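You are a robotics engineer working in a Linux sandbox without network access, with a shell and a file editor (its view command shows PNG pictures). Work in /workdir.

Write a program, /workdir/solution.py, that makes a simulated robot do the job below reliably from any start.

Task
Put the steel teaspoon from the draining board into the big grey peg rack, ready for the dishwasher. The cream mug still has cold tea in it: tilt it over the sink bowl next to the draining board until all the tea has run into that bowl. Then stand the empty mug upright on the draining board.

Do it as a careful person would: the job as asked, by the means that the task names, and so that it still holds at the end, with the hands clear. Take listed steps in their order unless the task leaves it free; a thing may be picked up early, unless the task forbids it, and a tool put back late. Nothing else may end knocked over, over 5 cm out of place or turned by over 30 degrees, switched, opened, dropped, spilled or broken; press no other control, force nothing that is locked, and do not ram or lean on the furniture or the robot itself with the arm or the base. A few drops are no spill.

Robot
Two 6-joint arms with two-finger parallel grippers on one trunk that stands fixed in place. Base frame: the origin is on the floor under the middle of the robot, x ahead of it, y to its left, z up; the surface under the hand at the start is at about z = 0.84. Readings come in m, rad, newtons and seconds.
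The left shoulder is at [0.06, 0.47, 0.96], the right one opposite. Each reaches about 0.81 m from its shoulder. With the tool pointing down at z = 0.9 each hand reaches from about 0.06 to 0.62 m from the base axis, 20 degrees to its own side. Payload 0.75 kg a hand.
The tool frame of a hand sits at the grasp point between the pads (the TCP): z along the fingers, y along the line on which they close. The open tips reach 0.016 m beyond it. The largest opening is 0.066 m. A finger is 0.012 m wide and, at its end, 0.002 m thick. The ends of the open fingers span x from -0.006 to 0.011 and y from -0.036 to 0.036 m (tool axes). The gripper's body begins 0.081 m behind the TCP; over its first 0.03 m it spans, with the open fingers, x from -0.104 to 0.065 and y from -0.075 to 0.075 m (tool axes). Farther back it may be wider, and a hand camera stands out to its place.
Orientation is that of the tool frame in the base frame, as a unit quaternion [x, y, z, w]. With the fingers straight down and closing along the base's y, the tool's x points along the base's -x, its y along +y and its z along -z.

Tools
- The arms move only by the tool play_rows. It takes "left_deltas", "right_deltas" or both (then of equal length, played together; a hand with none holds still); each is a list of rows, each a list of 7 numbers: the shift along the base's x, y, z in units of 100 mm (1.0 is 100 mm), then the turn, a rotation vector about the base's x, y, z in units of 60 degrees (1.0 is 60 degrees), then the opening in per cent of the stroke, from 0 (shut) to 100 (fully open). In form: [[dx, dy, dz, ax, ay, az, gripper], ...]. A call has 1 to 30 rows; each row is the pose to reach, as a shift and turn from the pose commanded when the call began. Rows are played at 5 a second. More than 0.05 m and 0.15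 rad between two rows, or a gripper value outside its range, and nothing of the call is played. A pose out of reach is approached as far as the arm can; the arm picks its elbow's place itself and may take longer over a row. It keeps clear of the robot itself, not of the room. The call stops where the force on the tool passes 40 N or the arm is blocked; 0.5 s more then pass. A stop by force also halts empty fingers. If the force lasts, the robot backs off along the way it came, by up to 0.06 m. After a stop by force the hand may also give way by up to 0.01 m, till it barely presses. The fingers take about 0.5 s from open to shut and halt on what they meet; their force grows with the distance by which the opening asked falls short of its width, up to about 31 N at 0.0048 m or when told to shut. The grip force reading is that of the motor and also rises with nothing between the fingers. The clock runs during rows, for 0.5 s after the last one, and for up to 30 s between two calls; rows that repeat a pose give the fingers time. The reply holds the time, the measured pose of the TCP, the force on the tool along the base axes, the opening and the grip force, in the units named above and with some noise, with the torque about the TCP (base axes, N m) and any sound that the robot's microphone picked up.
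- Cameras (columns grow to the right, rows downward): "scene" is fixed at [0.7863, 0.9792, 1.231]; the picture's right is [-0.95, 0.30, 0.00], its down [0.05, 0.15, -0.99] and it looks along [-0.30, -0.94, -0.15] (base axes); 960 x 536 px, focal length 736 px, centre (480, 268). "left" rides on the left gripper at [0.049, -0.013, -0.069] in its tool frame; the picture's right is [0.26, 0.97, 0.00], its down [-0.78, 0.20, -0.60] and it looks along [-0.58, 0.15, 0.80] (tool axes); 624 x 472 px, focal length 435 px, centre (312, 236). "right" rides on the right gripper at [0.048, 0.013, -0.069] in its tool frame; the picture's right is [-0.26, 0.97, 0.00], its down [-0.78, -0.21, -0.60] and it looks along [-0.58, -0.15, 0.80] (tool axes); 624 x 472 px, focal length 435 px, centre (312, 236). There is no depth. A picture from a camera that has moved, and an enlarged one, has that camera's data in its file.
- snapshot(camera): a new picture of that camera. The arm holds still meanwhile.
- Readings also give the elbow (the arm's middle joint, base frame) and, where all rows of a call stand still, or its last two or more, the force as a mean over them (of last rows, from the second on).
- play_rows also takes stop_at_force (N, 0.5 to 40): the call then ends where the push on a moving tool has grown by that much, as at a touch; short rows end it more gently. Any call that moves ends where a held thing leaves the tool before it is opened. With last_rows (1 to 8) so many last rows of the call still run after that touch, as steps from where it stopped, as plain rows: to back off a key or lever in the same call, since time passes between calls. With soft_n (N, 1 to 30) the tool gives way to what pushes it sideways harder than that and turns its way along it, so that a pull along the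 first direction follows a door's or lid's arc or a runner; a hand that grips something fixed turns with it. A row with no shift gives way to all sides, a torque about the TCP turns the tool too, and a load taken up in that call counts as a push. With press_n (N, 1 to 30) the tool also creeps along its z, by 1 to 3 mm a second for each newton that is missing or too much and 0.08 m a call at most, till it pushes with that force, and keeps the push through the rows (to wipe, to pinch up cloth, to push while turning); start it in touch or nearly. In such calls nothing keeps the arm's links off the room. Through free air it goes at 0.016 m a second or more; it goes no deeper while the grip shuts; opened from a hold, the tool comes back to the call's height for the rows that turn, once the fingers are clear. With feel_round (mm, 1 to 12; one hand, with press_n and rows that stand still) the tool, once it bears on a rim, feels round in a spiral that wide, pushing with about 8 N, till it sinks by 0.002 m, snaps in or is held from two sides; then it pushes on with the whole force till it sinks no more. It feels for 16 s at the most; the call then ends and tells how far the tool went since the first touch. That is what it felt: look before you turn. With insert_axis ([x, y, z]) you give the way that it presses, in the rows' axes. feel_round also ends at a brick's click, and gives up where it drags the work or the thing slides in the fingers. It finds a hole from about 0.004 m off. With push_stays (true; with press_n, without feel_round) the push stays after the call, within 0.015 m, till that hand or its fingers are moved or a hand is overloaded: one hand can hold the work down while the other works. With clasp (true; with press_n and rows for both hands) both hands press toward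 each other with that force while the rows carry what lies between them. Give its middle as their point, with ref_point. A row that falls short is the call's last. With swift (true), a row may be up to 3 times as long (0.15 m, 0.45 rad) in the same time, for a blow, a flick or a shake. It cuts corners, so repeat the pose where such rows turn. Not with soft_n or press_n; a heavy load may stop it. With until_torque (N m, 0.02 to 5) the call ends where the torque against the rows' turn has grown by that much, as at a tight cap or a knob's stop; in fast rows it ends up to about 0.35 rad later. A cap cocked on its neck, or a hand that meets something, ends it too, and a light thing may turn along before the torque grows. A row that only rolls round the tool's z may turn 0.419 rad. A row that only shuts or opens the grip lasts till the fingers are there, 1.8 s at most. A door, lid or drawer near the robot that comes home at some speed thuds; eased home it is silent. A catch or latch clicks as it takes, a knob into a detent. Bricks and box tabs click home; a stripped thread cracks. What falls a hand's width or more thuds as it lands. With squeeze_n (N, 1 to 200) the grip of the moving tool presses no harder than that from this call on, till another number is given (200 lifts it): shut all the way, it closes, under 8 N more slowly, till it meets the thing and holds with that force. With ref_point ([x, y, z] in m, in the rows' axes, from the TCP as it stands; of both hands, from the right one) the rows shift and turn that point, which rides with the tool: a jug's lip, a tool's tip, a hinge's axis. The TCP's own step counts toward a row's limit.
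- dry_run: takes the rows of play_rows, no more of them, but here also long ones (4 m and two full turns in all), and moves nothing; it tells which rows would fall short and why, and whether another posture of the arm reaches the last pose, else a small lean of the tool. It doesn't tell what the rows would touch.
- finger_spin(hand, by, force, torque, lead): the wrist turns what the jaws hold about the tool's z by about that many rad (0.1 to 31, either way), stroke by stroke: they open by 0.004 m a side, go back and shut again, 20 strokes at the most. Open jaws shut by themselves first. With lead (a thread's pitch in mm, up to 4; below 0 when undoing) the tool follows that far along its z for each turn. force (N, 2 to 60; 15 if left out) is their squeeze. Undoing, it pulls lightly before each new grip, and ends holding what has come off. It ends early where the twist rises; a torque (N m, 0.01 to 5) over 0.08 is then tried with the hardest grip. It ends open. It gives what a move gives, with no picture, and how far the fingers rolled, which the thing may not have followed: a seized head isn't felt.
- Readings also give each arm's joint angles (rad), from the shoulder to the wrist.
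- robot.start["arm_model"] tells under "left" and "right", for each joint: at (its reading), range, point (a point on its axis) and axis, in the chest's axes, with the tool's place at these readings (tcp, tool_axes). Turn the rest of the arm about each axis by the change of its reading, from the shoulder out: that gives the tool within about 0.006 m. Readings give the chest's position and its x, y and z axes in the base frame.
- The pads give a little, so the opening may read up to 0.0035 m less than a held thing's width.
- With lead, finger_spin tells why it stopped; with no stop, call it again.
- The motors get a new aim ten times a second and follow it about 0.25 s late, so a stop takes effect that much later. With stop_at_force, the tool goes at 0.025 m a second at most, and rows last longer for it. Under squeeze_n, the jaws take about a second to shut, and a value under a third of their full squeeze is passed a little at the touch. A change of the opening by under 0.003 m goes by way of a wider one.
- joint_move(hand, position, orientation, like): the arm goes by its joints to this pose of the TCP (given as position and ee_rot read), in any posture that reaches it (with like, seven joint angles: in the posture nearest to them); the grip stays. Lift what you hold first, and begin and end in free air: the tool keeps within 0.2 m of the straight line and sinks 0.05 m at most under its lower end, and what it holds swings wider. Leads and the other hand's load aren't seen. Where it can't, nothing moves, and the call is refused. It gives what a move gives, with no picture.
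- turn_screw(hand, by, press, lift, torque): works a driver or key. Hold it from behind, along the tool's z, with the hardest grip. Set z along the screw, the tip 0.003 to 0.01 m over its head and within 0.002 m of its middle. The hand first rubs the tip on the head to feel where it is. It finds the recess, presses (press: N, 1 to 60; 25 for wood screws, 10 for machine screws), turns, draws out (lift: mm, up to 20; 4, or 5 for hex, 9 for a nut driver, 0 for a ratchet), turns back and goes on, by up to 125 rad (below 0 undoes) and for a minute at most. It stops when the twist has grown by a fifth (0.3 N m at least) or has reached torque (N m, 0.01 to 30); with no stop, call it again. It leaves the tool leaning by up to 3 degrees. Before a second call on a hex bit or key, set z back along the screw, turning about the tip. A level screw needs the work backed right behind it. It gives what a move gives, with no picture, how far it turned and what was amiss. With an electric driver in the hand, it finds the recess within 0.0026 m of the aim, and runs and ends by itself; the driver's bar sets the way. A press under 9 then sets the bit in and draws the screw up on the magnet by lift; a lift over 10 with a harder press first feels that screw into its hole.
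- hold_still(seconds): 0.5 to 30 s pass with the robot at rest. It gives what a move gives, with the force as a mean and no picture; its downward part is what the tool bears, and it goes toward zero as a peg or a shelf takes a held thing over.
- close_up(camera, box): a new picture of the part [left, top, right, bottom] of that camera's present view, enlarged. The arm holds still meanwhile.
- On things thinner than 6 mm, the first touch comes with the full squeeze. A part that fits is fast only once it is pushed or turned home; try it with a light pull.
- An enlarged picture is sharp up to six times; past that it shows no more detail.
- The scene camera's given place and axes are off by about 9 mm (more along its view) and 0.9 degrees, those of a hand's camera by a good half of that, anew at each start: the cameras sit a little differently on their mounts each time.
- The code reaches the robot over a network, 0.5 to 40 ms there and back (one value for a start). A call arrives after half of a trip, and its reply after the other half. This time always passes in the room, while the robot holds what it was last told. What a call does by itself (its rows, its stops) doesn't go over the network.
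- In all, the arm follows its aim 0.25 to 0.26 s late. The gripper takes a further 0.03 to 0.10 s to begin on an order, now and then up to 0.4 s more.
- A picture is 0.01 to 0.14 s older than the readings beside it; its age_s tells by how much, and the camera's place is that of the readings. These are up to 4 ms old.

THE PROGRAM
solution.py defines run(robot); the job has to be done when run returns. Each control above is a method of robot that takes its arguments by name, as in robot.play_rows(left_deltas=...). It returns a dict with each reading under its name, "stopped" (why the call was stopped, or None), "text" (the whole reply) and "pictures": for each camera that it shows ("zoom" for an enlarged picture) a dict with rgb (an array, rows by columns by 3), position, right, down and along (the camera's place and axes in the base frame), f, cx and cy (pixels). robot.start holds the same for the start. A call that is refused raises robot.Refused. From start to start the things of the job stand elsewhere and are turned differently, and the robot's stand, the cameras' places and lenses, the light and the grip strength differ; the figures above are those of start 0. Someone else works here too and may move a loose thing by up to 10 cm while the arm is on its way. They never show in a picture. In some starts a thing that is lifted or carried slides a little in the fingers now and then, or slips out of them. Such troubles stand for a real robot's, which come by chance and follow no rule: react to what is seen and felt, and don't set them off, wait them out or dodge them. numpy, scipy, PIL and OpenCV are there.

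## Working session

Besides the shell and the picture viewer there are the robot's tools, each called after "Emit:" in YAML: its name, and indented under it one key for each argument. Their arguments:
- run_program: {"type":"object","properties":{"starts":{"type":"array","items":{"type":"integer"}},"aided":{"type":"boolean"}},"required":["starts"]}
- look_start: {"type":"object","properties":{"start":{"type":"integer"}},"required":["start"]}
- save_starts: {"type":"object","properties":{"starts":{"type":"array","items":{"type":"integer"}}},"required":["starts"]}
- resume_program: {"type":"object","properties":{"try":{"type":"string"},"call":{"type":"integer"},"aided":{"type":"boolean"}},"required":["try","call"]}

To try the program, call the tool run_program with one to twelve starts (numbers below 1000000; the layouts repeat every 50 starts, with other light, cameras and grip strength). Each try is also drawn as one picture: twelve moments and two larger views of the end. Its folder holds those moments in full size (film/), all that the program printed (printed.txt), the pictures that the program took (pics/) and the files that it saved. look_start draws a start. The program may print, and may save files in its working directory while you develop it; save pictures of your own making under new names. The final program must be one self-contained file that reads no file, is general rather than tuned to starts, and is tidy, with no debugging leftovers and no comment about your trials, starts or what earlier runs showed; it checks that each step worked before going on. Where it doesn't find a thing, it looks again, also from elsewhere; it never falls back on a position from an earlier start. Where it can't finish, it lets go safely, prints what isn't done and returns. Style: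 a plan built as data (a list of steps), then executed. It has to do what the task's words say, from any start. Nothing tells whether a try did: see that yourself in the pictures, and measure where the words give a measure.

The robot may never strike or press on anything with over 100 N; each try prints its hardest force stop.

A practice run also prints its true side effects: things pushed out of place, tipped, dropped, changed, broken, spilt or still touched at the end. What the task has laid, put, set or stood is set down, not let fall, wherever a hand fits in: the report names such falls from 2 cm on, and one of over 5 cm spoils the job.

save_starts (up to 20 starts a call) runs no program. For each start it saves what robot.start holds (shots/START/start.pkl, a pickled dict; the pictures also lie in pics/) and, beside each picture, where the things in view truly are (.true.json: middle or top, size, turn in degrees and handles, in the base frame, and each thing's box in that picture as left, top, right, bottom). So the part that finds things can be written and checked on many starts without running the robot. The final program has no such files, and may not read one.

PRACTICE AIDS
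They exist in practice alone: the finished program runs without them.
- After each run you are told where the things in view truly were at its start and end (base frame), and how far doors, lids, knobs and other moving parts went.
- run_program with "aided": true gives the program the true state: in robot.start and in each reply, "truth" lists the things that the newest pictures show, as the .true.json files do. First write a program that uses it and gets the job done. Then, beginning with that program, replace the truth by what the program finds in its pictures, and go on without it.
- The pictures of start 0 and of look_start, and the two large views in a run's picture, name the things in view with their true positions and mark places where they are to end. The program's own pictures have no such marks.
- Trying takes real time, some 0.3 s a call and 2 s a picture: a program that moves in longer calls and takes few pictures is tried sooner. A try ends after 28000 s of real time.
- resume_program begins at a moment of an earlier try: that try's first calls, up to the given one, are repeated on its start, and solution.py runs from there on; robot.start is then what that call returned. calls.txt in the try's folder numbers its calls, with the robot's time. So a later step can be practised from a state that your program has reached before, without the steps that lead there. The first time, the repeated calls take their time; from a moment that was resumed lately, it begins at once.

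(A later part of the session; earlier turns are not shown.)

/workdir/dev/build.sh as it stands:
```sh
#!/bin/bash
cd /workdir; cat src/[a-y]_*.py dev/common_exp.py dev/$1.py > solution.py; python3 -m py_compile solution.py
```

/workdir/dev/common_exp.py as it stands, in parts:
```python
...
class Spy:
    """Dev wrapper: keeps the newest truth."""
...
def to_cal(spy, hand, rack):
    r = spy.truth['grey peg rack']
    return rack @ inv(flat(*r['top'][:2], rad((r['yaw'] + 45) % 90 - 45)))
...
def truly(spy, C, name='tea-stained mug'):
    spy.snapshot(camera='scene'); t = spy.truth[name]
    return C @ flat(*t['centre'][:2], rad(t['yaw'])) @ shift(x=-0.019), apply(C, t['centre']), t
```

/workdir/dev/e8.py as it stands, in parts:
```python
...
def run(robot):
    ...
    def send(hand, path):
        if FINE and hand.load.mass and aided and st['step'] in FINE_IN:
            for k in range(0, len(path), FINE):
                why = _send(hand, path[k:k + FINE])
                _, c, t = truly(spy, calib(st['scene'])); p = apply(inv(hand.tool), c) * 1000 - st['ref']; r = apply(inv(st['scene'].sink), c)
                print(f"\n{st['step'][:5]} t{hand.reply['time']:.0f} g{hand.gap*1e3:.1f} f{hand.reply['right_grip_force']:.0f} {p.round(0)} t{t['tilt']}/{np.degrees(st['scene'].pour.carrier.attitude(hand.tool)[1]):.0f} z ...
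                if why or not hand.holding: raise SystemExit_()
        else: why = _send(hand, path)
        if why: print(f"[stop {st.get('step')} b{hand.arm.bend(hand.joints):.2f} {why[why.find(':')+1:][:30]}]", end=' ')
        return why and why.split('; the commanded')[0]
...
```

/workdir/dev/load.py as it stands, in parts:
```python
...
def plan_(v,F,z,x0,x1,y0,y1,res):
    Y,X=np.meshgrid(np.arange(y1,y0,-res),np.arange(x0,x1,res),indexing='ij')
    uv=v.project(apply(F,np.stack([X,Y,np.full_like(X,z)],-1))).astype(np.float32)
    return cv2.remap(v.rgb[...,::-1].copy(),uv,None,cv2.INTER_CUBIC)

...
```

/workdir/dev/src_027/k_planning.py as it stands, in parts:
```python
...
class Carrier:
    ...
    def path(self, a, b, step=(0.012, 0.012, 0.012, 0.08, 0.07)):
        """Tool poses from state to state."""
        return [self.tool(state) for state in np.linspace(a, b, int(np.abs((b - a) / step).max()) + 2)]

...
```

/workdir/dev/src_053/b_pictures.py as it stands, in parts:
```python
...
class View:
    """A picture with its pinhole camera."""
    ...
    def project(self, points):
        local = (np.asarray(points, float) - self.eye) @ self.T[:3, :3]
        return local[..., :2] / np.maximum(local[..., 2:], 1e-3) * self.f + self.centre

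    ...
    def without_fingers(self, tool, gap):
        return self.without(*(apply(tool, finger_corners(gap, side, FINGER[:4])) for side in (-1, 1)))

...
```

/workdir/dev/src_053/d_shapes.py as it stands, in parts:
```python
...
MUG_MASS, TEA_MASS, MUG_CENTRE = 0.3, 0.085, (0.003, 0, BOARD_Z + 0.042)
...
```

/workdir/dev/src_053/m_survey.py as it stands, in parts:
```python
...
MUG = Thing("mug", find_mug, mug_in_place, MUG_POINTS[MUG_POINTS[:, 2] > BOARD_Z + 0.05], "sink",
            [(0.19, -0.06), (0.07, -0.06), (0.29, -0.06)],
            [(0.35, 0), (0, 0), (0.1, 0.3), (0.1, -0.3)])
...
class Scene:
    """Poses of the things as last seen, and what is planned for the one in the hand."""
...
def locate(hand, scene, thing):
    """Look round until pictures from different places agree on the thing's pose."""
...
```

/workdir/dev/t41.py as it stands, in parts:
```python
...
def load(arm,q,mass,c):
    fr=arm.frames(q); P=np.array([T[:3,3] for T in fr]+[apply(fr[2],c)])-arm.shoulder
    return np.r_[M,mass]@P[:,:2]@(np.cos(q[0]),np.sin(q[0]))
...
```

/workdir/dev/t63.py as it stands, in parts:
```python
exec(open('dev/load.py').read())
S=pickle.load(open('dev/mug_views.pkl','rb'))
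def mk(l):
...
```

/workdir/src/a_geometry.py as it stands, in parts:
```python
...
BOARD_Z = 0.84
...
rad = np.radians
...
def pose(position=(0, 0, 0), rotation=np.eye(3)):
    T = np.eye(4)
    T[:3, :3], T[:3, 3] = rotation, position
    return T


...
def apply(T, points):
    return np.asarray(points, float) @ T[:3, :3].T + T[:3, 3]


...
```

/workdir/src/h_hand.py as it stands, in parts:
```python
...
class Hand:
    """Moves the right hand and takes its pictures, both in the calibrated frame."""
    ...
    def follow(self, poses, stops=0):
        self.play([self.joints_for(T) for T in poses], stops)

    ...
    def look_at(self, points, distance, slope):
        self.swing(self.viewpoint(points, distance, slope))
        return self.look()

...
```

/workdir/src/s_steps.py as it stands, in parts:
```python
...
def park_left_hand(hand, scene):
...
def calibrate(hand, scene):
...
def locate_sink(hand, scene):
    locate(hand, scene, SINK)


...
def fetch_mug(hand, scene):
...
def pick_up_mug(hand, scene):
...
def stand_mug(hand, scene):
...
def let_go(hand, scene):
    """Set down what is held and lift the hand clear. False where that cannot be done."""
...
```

View /workdir/dev/m1.png

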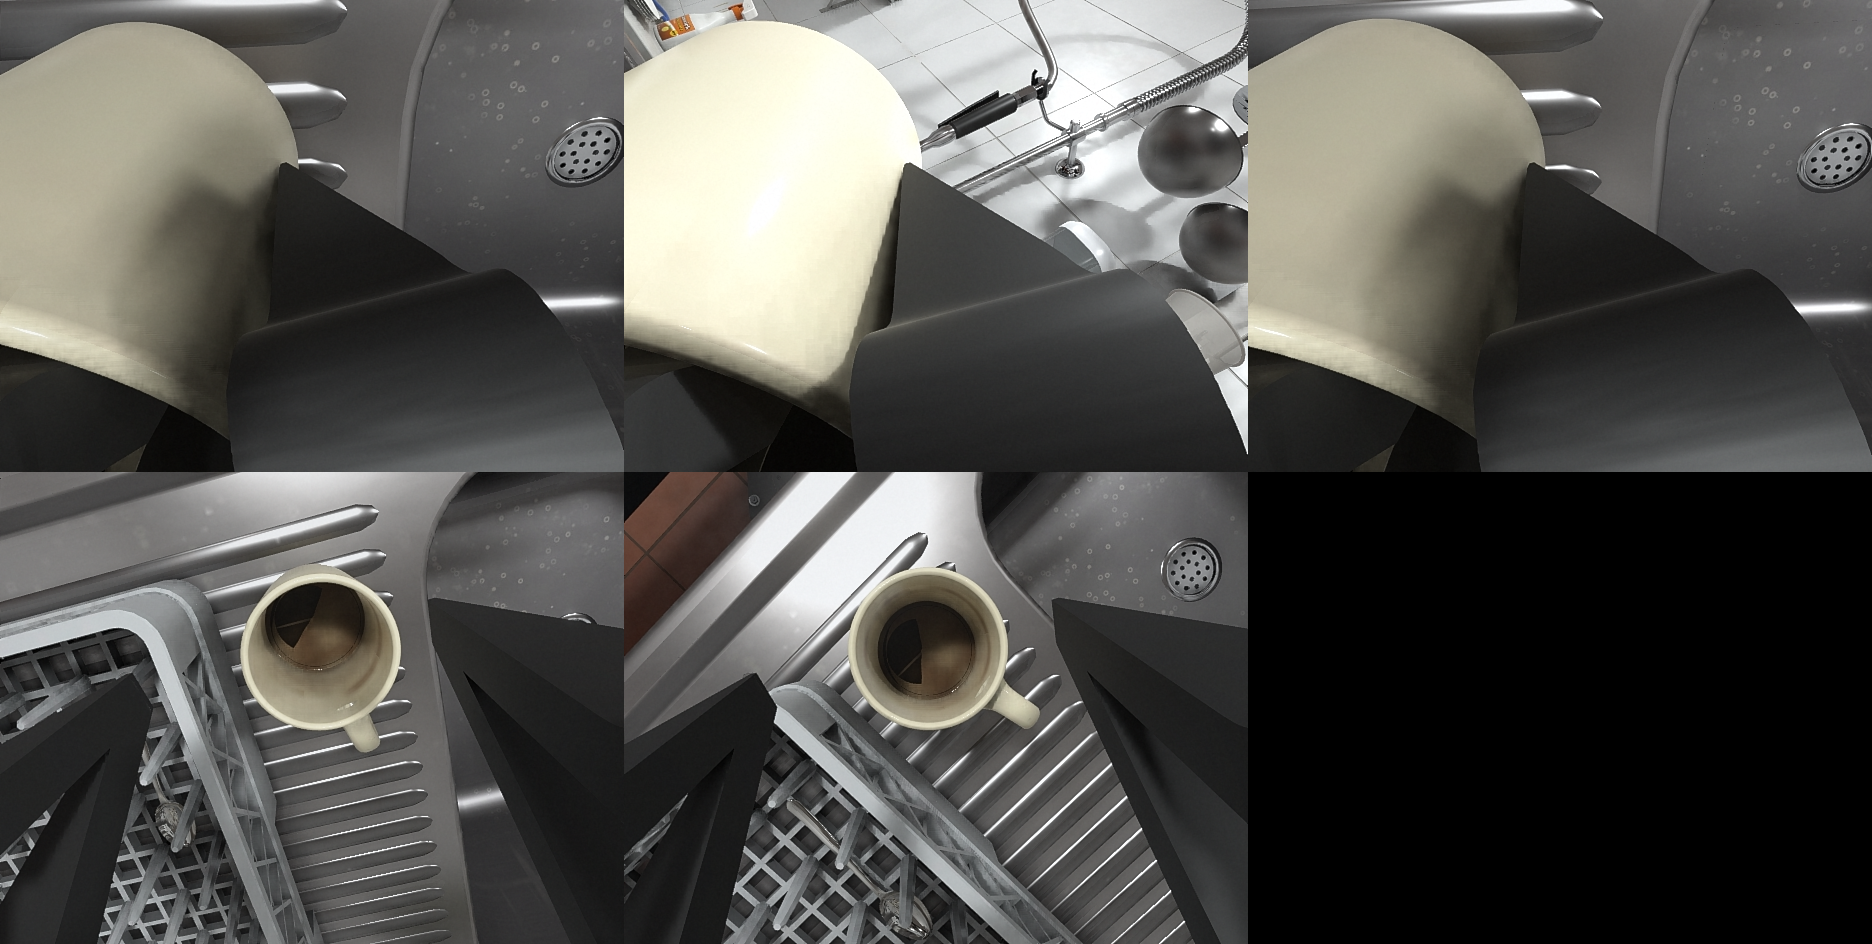

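```bash
cd /workdir && cat > dev/t64.py <<'EOF'
exec(open('dev/load.py').read())
S=pickle.load(open('dev/mug_views.pkl','rb'))
def mk(l):
    v=View(dict(rgb=cv2.imdecode(l['jpg'],1),right=l['T'][:3,0],down=l['T'][:3,1],along=l['T'][:3,2],position=l['T'][:3,3],f=l['f'],cx=l['centre'][0]+.5,cy=l['centre'][1]+.5))
    return v.without_fingers(l['tool'],l['gap'])
ims=[]
for run,step,l,true in S[3::4][12:33]:
    v=mk(l); im=plan_(v,pose(true[:3,3]),BOARD_Z+0.003,-0.065,0.065,-0.08,0.08,0.0005)
    im=(255*(im/255.)**0.55).astype(np.uint8)
    cv2.putText(im,run[9:]+' '+str(l['truth']['mug']['foot_top_z'])+' t'+str(l['truth']['mug']['tilt']),(2,12),0,0.45,(0,255,255),1); ims.append(im)
while len(ims)%7: ims.append(ims[0]*0)
cv2.imwrite('dev/m1.png',np.vstack([np.hstack(ims[k:k+7]) for k in range(0,len(ims),7)]))
EOF
python3 dev/t64.py
```

```text
(no output)
```

View /workdir/dev/m1.png

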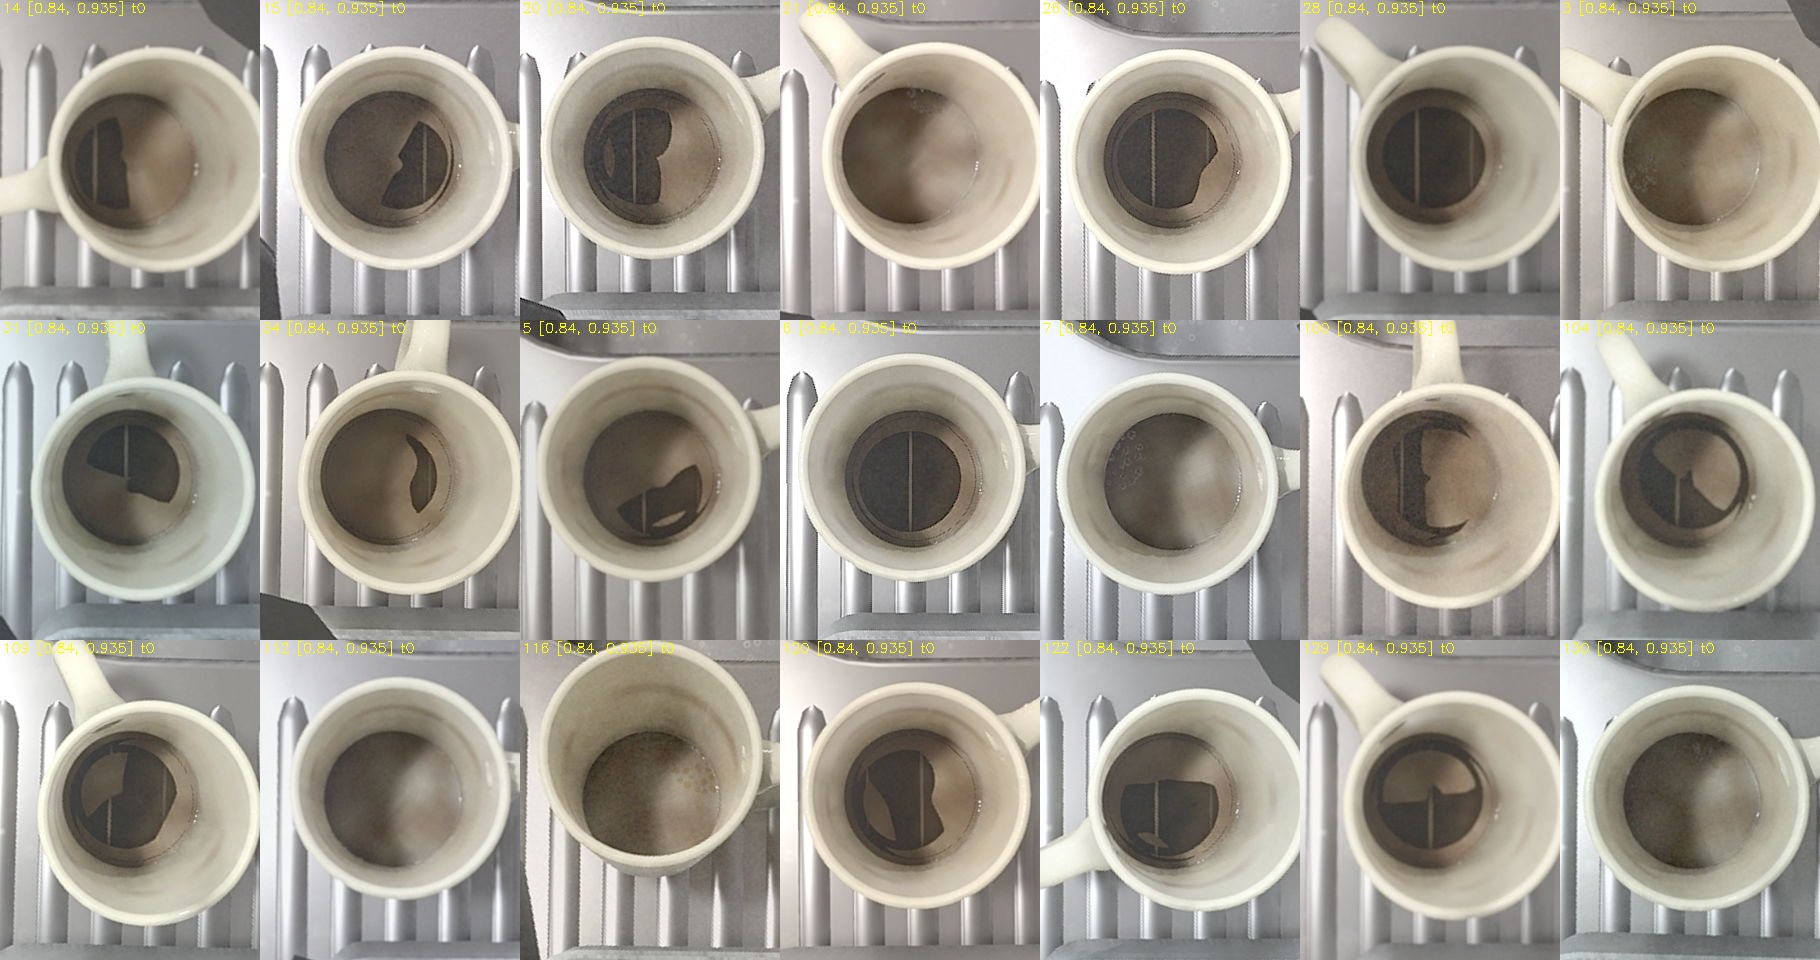

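```bash
cd /workdir && cat > dev/e21.py <<'EOF'
TRIALS = [(115, 15), (115, 15), (115, 100), (135, 50)]
def run(robot):
    global POUR_END
    spy = Spy(robot); hand = Hand(spy); scene = Scene()
    park_left_hand(hand, scene); calibrate(hand, scene); locate_sink(hand, scene)
    C = to_cal(spy, hand, scene.rack)
    def see(tag):
        locate(hand, scene, MUG)
        v = hand.look_at(apply(scene.mug, MUG.points), 0.2, (0.08, 0))
        u, w = v.project(apply(scene.mug, (0, 0, BOARD_Z + 0.01)))
        r = spy.close_up(camera='right', box=[int(max(u - 80, 0)), int(max(w - 60, 0)), int(min(u + 80, 623)), int(min(w + 60, 471))])
        cv2.imwrite(f'see_{tag}.png', r['pictures']['zoom']['rgb'][..., ::-1])
    for k, (end, rows) in enumerate(TRIALS):
        try:
            POUR_END = rad(end)
            fetch_mug(hand, scene); pick_up_mug(hand, scene)
            _, carrier, way, tipping = scene.pour
            hand.follow(way + tipping + tipping[-1:] * rows, stops=2)
            print(k, 'tilt', truly(spy, C)[2]['tilt'], end=' ')
            hand.load = hand.load._replace(mass=MUG_MASS)
            stand_mug(hand, scene); see(k)
        except Trouble as e:
            print(e); let_go(hand, scene)
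EOF
dev/build.sh e21
```

```text
(no output)
```

Emit:
run_program:
  starts: [12,21,28]
  aided: true

```text
start 12: the program ran to its end; ended at 389 s after 207 calls; force stops 0; side effects: none; picture: runs/060_start12/film.png
truly, at the start (base frame, m): teaspoon middle [0.336, -0.124, 0.846], turned 12.0 degrees; grey peg rack top [0.581, -0.466, 0.852], turned -90.0 degrees; tea-stained mug middle [0.469, -0.127, 0.887], turned -81.0 degrees; right sink bowl middle [0.554, 0.189, 0.69], turned -90.0 degrees; draining board top [0.54, -0.4, 0.84], turned -90.0 degrees; grey peg rack middle [0.581, -0.466, 0.891], turned -90.0 degrees
truly, at the end (base frame, m): teaspoon middle [0.326, -0.102, 0.845], turned 36.0 degrees; grey peg rack top [0.581, -0.466, 0.852], turned -90.0 degrees; tea-stained mug middle [0.449, -0.145, 0.887], turned -11.0 degrees; right sink bowl middle [0.554, 0.189, 0.69], turned -90.0 degrees; grey peg rack middle [0.581, -0.466, 0.891], turned -90.0 degrees
0 tilt 113 the mug has moved
2 tilt 113 3 tilt 131

start 21: the program ran to its end; ended at 495 s after 279 calls; force stops 0; side effects: none; picture: runs/060_start21/film.png
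truly, at the start (base frame, m): teaspoon middle [0.4, -0.09, 0.846], turned -90.0 degrees; grey peg rack top [0.614, -0.416, 0.852], turned -90.0 degrees; tea-stained mug middle [0.544, -0.081, 0.887], turned -160.0 degrees; right sink bowl middle [0.603, 0.239, 0.69], turned -90.0 degrees
truly, at the end (base frame, m): teaspoon middle [0.372, -0.091, 0.847], turned -92.0 degrees; tea-stained mug middle [0.423, -0.065, 0.887], turned 105.0 degrees; right sink bowl middle [0.603, 0.239, 0.69], turned -90.0 degrees; grey peg rack middle [0.614, -0.416, 0.891], turned -90.0 degrees
0 tilt 114 1 tilt 116 2 tilt 108 3 tilt 130

start 28: the program ran to its end; ended at 348 s after 187 calls; force stops 0; side effects: none; picture: runs/060_start28/film.png
truly, at the start (base frame, m): teaspoon middle [0.383, -0.13, 0.846], turned -97.0 degrees; grey peg rack top [0.614, -0.469, 0.852], turned -91.0 degrees; tea-stained mug middle [0.504, -0.119, 0.887], turned 173.0 degrees; right sink bowl middle [0.603, 0.189, 0.69], turned -90.0 degrees; draining board top [0.59, -0.4, 0.84], turned -90.0 degrees; grey peg rack middle [0.614, -0.469, 0.891], turned -91.0 degrees
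truly, at the end (base frame, m): teaspoon middle [0.381, -0.13, 0.846], turned -97.0 degrees; tea-stained mug middle [0.453, -0.148, 0.887], turned 126.0 degrees; right sink bowl middle [0.603, 0.189, 0.69], turned -90.0 degrees; draining board top [0.59, -0.4, 0.84], turned -90.0 degrees; grey peg rack middle [0.614, -0.469, 0.891], turned -91.0 degrees; green-backed sponge middle [0.938, -0.085, 1.025]
truly, parts that move: swing spout turns from 0 (shut) to 125 (open) degrees: 0 at the start, 0 to 0 on the way, 0 at the end
0 tilt 114 the mug has moved
2 tilt 114 the mug has slid in the fingers
```

```bash
cd /workdir && python3 - <<'EOF'
import cv2, numpy as np, os
rows=[]
for s in (12,21,28):
    ims=[]
    for k in range(4):
        f=f'runs/060_start{s}/see_{k}.png'
        im=cv2.resize(cv2.imread(f),(464,348)) if os.path.exists(f) else np.zeros((348,464,3),np.uint8)
        ims.append((255*(im/255.)**0.6).astype(np.uint8))
    rows.append(np.hstack(ims))
cv2.imwrite('dev/m1.png',np.vstack(rows))
EOF
```

```text
(no output)
```

View /workdir/dev/m1.png

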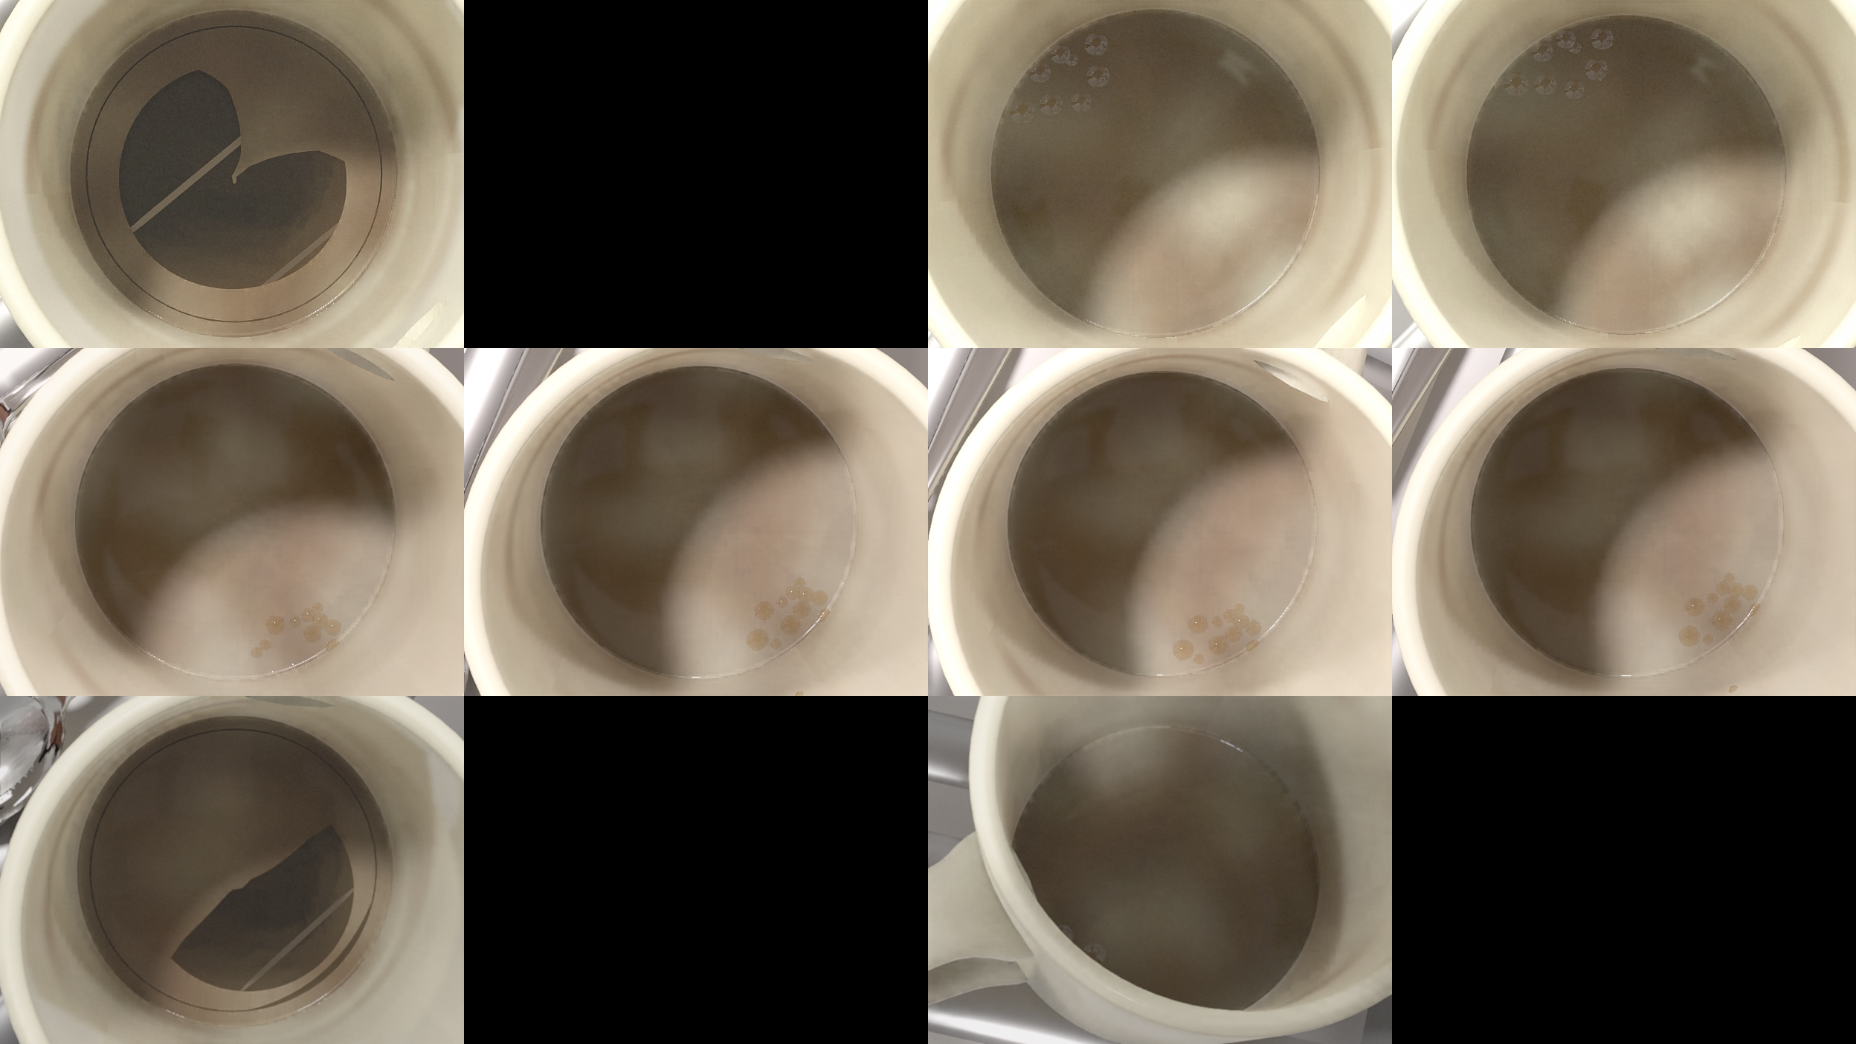

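```bash
cd /workdir && sed -i 's/^TRIALS = .*/TRIALS = [(115, 35)]/' dev/e21.py && python3 - <<'EOF'
s=open('/workdir/dev/e21.py').read()
s=s.replace("for k, (end, rows) in enumerate(TRIALS):\n        try:","for k, (end, rows) in enumerate(TRIALS):\n      for _ in range(3):\n        try:").replace("stand_mug(hand, scene); see(k)","stand_mug(hand, scene); see(k); break")
open('/workdir/dev/e21.py','w').write(s)
EOF
dev/build.sh e21
```

```text
(no output)
```

Emit:
run_program:
  starts: [12,28,6,26,14,4]
  aided: true

```text
start 12: the program ran to its end; ended at 157 s after 85 calls; force stops 0; side effects: none; picture: runs/061_start12/film.png
truly, at the start (base frame, m): teaspoon middle [0.336, -0.124, 0.846], turned 12.0 degrees; grey peg rack top [0.581, -0.466, 0.852], turned -90.0 degrees; tea-stained mug middle [0.469, -0.127, 0.887], turned -81.0 degrees; right sink bowl middle [0.554, 0.189, 0.69], turned -90.0 degrees; draining board top [0.54, -0.4, 0.84], turned -90.0 degrees; grey peg rack middle [0.581, -0.466, 0.891], turned -90.0 degrees
truly, at the end (base frame, m): teaspoon middle [0.328, -0.107, 0.845], turned 33.0 degrees; grey peg rack top [0.581, -0.466, 0.852], turned -90.0 degrees; tea-stained mug middle [0.395, -0.131, 0.887], turned 6.0 degrees; right sink bowl middle [0.554, 0.189, 0.69], turned -90.0 degrees; grey peg rack middle [0.581, -0.466, 0.891], turned -90.0 degrees
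0 tilt 113

start 28: the program ran to its end; ended at 157 s after 86 calls; force stops 0; side effects: none; picture: runs/061_start28/film.png
truly, at the start (base frame, m): teaspoon middle [0.383, -0.13, 0.846], turned -97.0 degrees; grey peg rack top [0.614, -0.469, 0.852], turned -91.0 degrees; tea-stained mug middle [0.504, -0.119, 0.887], turned 173.0 degrees; right sink bowl middle [0.603, 0.189, 0.69], turned -90.0 degrees; draining board top [0.59, -0.4, 0.84], turned -90.0 degrees; grey peg rack middle [0.614, -0.469, 0.891], turned -91.0 degrees
truly, at the end (base frame, m): teaspoon middle [0.383, -0.13, 0.846], turned -97.0 degrees; tea-stained mug middle [0.423, -0.137, 0.887], turned 126.0 degrees; right sink bowl middle [0.603, 0.189, 0.69], turned -90.0 degrees; draining board top [0.59, -0.4, 0.84], turned -90.0 degrees; grey peg rack middle [0.614, -0.469, 0.891], turned -91.0 degrees
truly, parts that move: swing spout turns from 0 (shut) to 125 (open) degrees: 0 at the start, 0 to 0 on the way, 0 at the end
0 tilt 115

start 6: the program ran to its end; ended at 160 s after 86 calls; force stops 0; side effects: none; picture: runs/061_start6/film.png
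truly, at the start (base frame, m): teaspoon middle [0.397, -0.128, 0.846], turned 77.0 degrees; grey peg rack top [0.623, -0.466, 0.852], turned -90.0 degrees; tea-stained mug middle [0.589, -0.135, 0.887], turned 9.0 degrees; right sink bowl middle [0.603, 0.189, 0.69], turned -90.0 degrees
truly, at the end (base frame, m): teaspoon middle [0.389, -0.126, 0.846], turned 69.0 degrees; grey peg rack top [0.623, -0.466, 0.852], turned -90.0 degrees; tea-stained mug middle [0.448, -0.134, 0.887], turned 26.0 degrees; right sink bowl middle [0.603, 0.189, 0.69], turned -90.0 degrees; grey peg rack middle [0.623, -0.466, 0.891], turned -90.0 degrees
0 tilt 113

start 26: the program ran to its end; ended at 181 s after 99 calls; force stops 0; side effects: none; picture: runs/061_start26/film.png
truly, at the start (base frame, m): teaspoon middle [0.37, -0.108, 0.847], turned -90.0 degrees; grey peg rack top [0.584, -0.434, 0.852], turned -90.0 degrees; tea-stained mug middle [0.513, -0.093, 0.887], turned -51.0 degrees; right sink bowl middle [0.604, 0.239, 0.69], turned -90.0 degrees; draining board top [0.59, -0.35, 0.84], turned -90.0 degrees; dishwasher power key middle [0.311, -0.277, 0.776], slid to -0.0 (shut 0.0, open 0.002); dishwasher cycle key middle [0.311, -0.332, 0.776], slid to -0.0 (shut 0.0, open 0.002)
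truly, at the end (base frame, m): teaspoon middle [0.37, -0.108, 0.847], turned -90.0 degrees; tea-stained mug middle [0.447, -0.099, 0.887], turned 2.0 degrees; right sink bowl middle [0.604, 0.239, 0.69], turned -90.0 degrees; dishwasher power key middle [0.311, -0.277, 0.776], slid to -0.0 (shut 0.0, open 0.002); dishwasher cycle key middle [0.311, -0.332, 0.776], slid to -0.0 (shut 0.0, open 0.002); grey peg rack middle [0.584, -0.434, 0.891], turned -90.0 degrees
truly, parts that move: dishwasher power key slides from 0 (shut) to 2 (open) mm: -0 at the start, -0 to -0 on the way, -0 at the end; dishwasher cycle key slides from 0 (shut) to 2 (open) mm: -0 at the start, -0 to -0 on the way, -0 at the end; dishwasher start key slides from 0 (shut) to 2 (open) mm: -0 at the start, -0 to -0 on the way, -0 at the end
0 tilt 112

start 14: the program ran to its end; ended at 155 s after 87 calls; force stops 0; side effects: none; picture: runs/061_start14/film.png
truly, at the start (base frame, m): teaspoon middle [0.356, -0.028, 0.845], turned 71.0 degrees; grey peg rack top [0.61, -0.366, 0.852], turned -90.0 degrees; tea-stained mug middle [0.545, -0.033, 0.887], turned -152.0 degrees; right sink bowl middle [0.604, 0.289, 0.69], turned -90.0 degrees; draining board top [0.59, -0.3, 0.84], turned -90.0 degrees
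truly, at the end (base frame, m): teaspoon middle [0.356, -0.028, 0.845], turned 71.0 degrees; grey peg rack top [0.61, -0.366, 0.852], turned -90.0 degrees; tea-stained mug middle [0.426, -0.05, 0.887], turned -158.0 degrees; right sink bowl middle [0.604, 0.289, 0.69], turned -90.0 degrees; grey peg rack middle [0.61, -0.366, 0.891], turned -90.0 degrees
0 tilt 109

start 4: the program ran to its end; ended at 161 s after 89 calls; force stops 0; side effects: none; picture: runs/061_start4/film.png
truly, at the start (base frame, m): teaspoon middle [0.412, -0.026, 0.846], turned -55.0 degrees; grey peg rack top [0.67, -0.366, 0.852], turned -90.0 degrees; tea-stained mug middle [0.639, -0.038, 0.887], turned 172.0 degrees; right sink bowl middle [0.654, 0.289, 0.69], turned -90.0 degrees; draining board top [0.64, -0.3, 0.84], turned -90.0 degrees
truly, at the end (base frame, m): teaspoon middle [0.4, -0.03, 0.846], turned -65.0 degrees; tea-stained mug middle [0.463, -0.03, 0.887], turned 144.0 degrees; right sink bowl middle [0.654, 0.289, 0.69], turned -90.0 degrees; draining board top [0.64, -0.3, 0.84], turned -90.0 degrees; grey peg rack middle [0.67, -0.366, 0.891], turned -90.0 degrees
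0 tilt 109
```

```bash
cd /workdir && cat > dev/t65.py <<'EOF'
import cv2, numpy as np, glob, sys
ims=[]
for f in sorted(glob.glob(f'/workdir/runs/{sys.argv[1]}_*/see_*.png')):
    im=(255*(cv2.resize(cv2.imread(f),(400,300))/255.)**0.6).astype(np.uint8)
    cv2.putText(im,f.split('/')[-2]+f[-6:-4],(4,18),0,0.6,(0,0,255),2); ims.append(im)
while len(ims)%3: ims.append(ims[0]*0)
cv2.imwrite('/workdir/dev/m1.png',np.vstack([np.hstack(ims[k:k+3]) for k in range(0,len(ims),3)]))
EOF
python3 dev/t65.py 061
```

```text
(no output)
```

View /workdir/dev/m1.png

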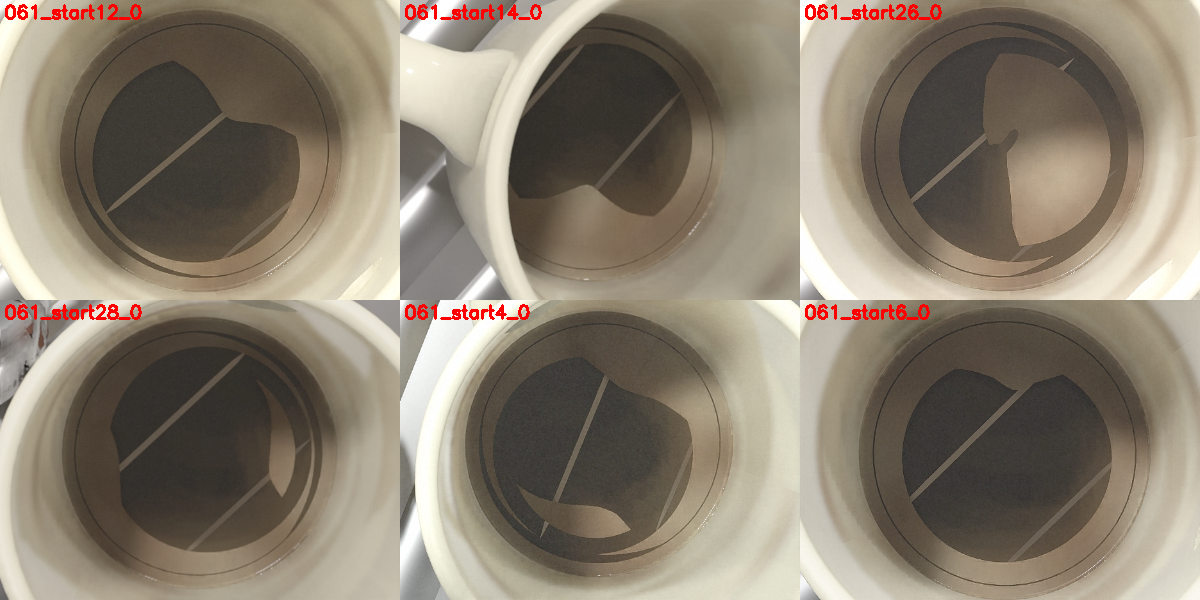

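```bash
cd /workdir && cat > dev/e22.py <<'EOF'
def run(robot):
    spy = Spy(robot); hand = Hand(spy); scene = Scene()
    park_left_hand(hand, scene); calibrate(hand, scene); locate_sink(hand, scene)
    C = to_cal(spy, hand, scene.rack)
    for _ in range(3):
        try: fetch_mug(hand, scene); pick_up_mug(hand, scene); break
        except Trouble as e: print(e); let_go(hand, scene)
    _, carrier, way, tipping = scene.pour
    hand.follow(way + tipping[:1], stops=2)
    state = dict(hand={k: v for k, v in vars(hand).items() if k not in ('robot', 'arm', 'camera', 'load', 'reply')}, load=tuple(hand.load), C=C,
                 scene={k: getattr(scene, k) for k in ('rack', 'sink', 'mug')}, pinch=tuple(carrier.pinch), way=way, tipping=tipping)
    pickle.dump(state, open('state.pkl', 'wb'))
EOF
dev/build.sh e22
```

```text
(no output)
```

Emit:
run_program:
  starts: [28,21]
  aided: true

```text
start 28: the program crashed; ended at 117 s after 63 calls; force stops 0; side effects: stained mug broken; stained mug was dropped, not set down; picture: runs/062_start28/film.png
truly, at the start (base frame, m): teaspoon middle [0.383, -0.13, 0.846], turned -97.0 degrees; grey peg rack top [0.614, -0.469, 0.852], turned -91.0 degrees; tea-stained mug middle [0.504, -0.119, 0.887], turned 173.0 degrees; right sink bowl middle [0.603, 0.189, 0.69], turned -90.0 degrees; draining board top [0.59, -0.4, 0.84], turned -90.0 degrees; grey peg rack middle [0.614, -0.469, 0.891], turned -91.0 degrees
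truly, at the end (base frame, m): teaspoon middle [0.383, -0.13, 0.846], turned -98.0 degrees; right sink bowl middle [0.603, 0.189, 0.69], turned -90.0 degrees; draining board top [0.59, -0.4, 0.84], turned -90.0 degrees; washing-up liquid middle [0.939, 0.181, 0.97], turned -104.0 degrees; worn yellow sponge middle [0.932, -0.024, 0.862]
Traceback (most recent call last):
  File "solution.py", line 1599, in run
    hand.follow(way + tipping[:1], stops=2)
    ~~~~~~~~~~~^^^^^^^^^^^^^^^^^^^^^^^^^^^^
  File "solution.py", line 839, in follow
    self.play([self.joints_for(T) for T in poses], stops)
    ~~~~~~~~~^^^^^^^^^^^^^^^^^^^^^^^^^^^^^^^^^^^^^^^^^^^^
  File "solution.py", line 829, in play
    raise Trouble(why)
<run_path>.Trouble: stopped in row 17 (right hand): the held thing left the tool; the commanded pose is now the measured one

start 21: the program ran to its end; ended at 121 s after 64 calls; force stops 0; side effects: stained mug tipped; stained mug is still touched; stained mug does not stay where it was left; picture: runs/062_start21/film.png
truly, at the start (base frame, m): teaspoon middle [0.4, -0.09, 0.846], turned -90.0 degrees; grey peg rack top [0.614, -0.416, 0.852], turned -90.0 degrees; tea-stained mug middle [0.544, -0.081, 0.887], turned -160.0 degrees; right sink bowl middle [0.603, 0.239, 0.69], turned -90.0 degrees
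truly, at the end (base frame, m): teaspoon middle [0.383, -0.09, 0.846], turned -93.0 degrees; tea-stained mug middle [0.488, 0.068, 0.926], turned 117.0 degrees; right sink bowl middle [0.603, 0.239, 0.69], turned -90.0 degrees; worn yellow sponge middle [0.932, 0.026, 0.862]; steel wool scourer middle [0.935, -0.008, 1.049], turned -90.0 degrees; green-backed sponge middle [0.938, -0.035, 1.025]
```

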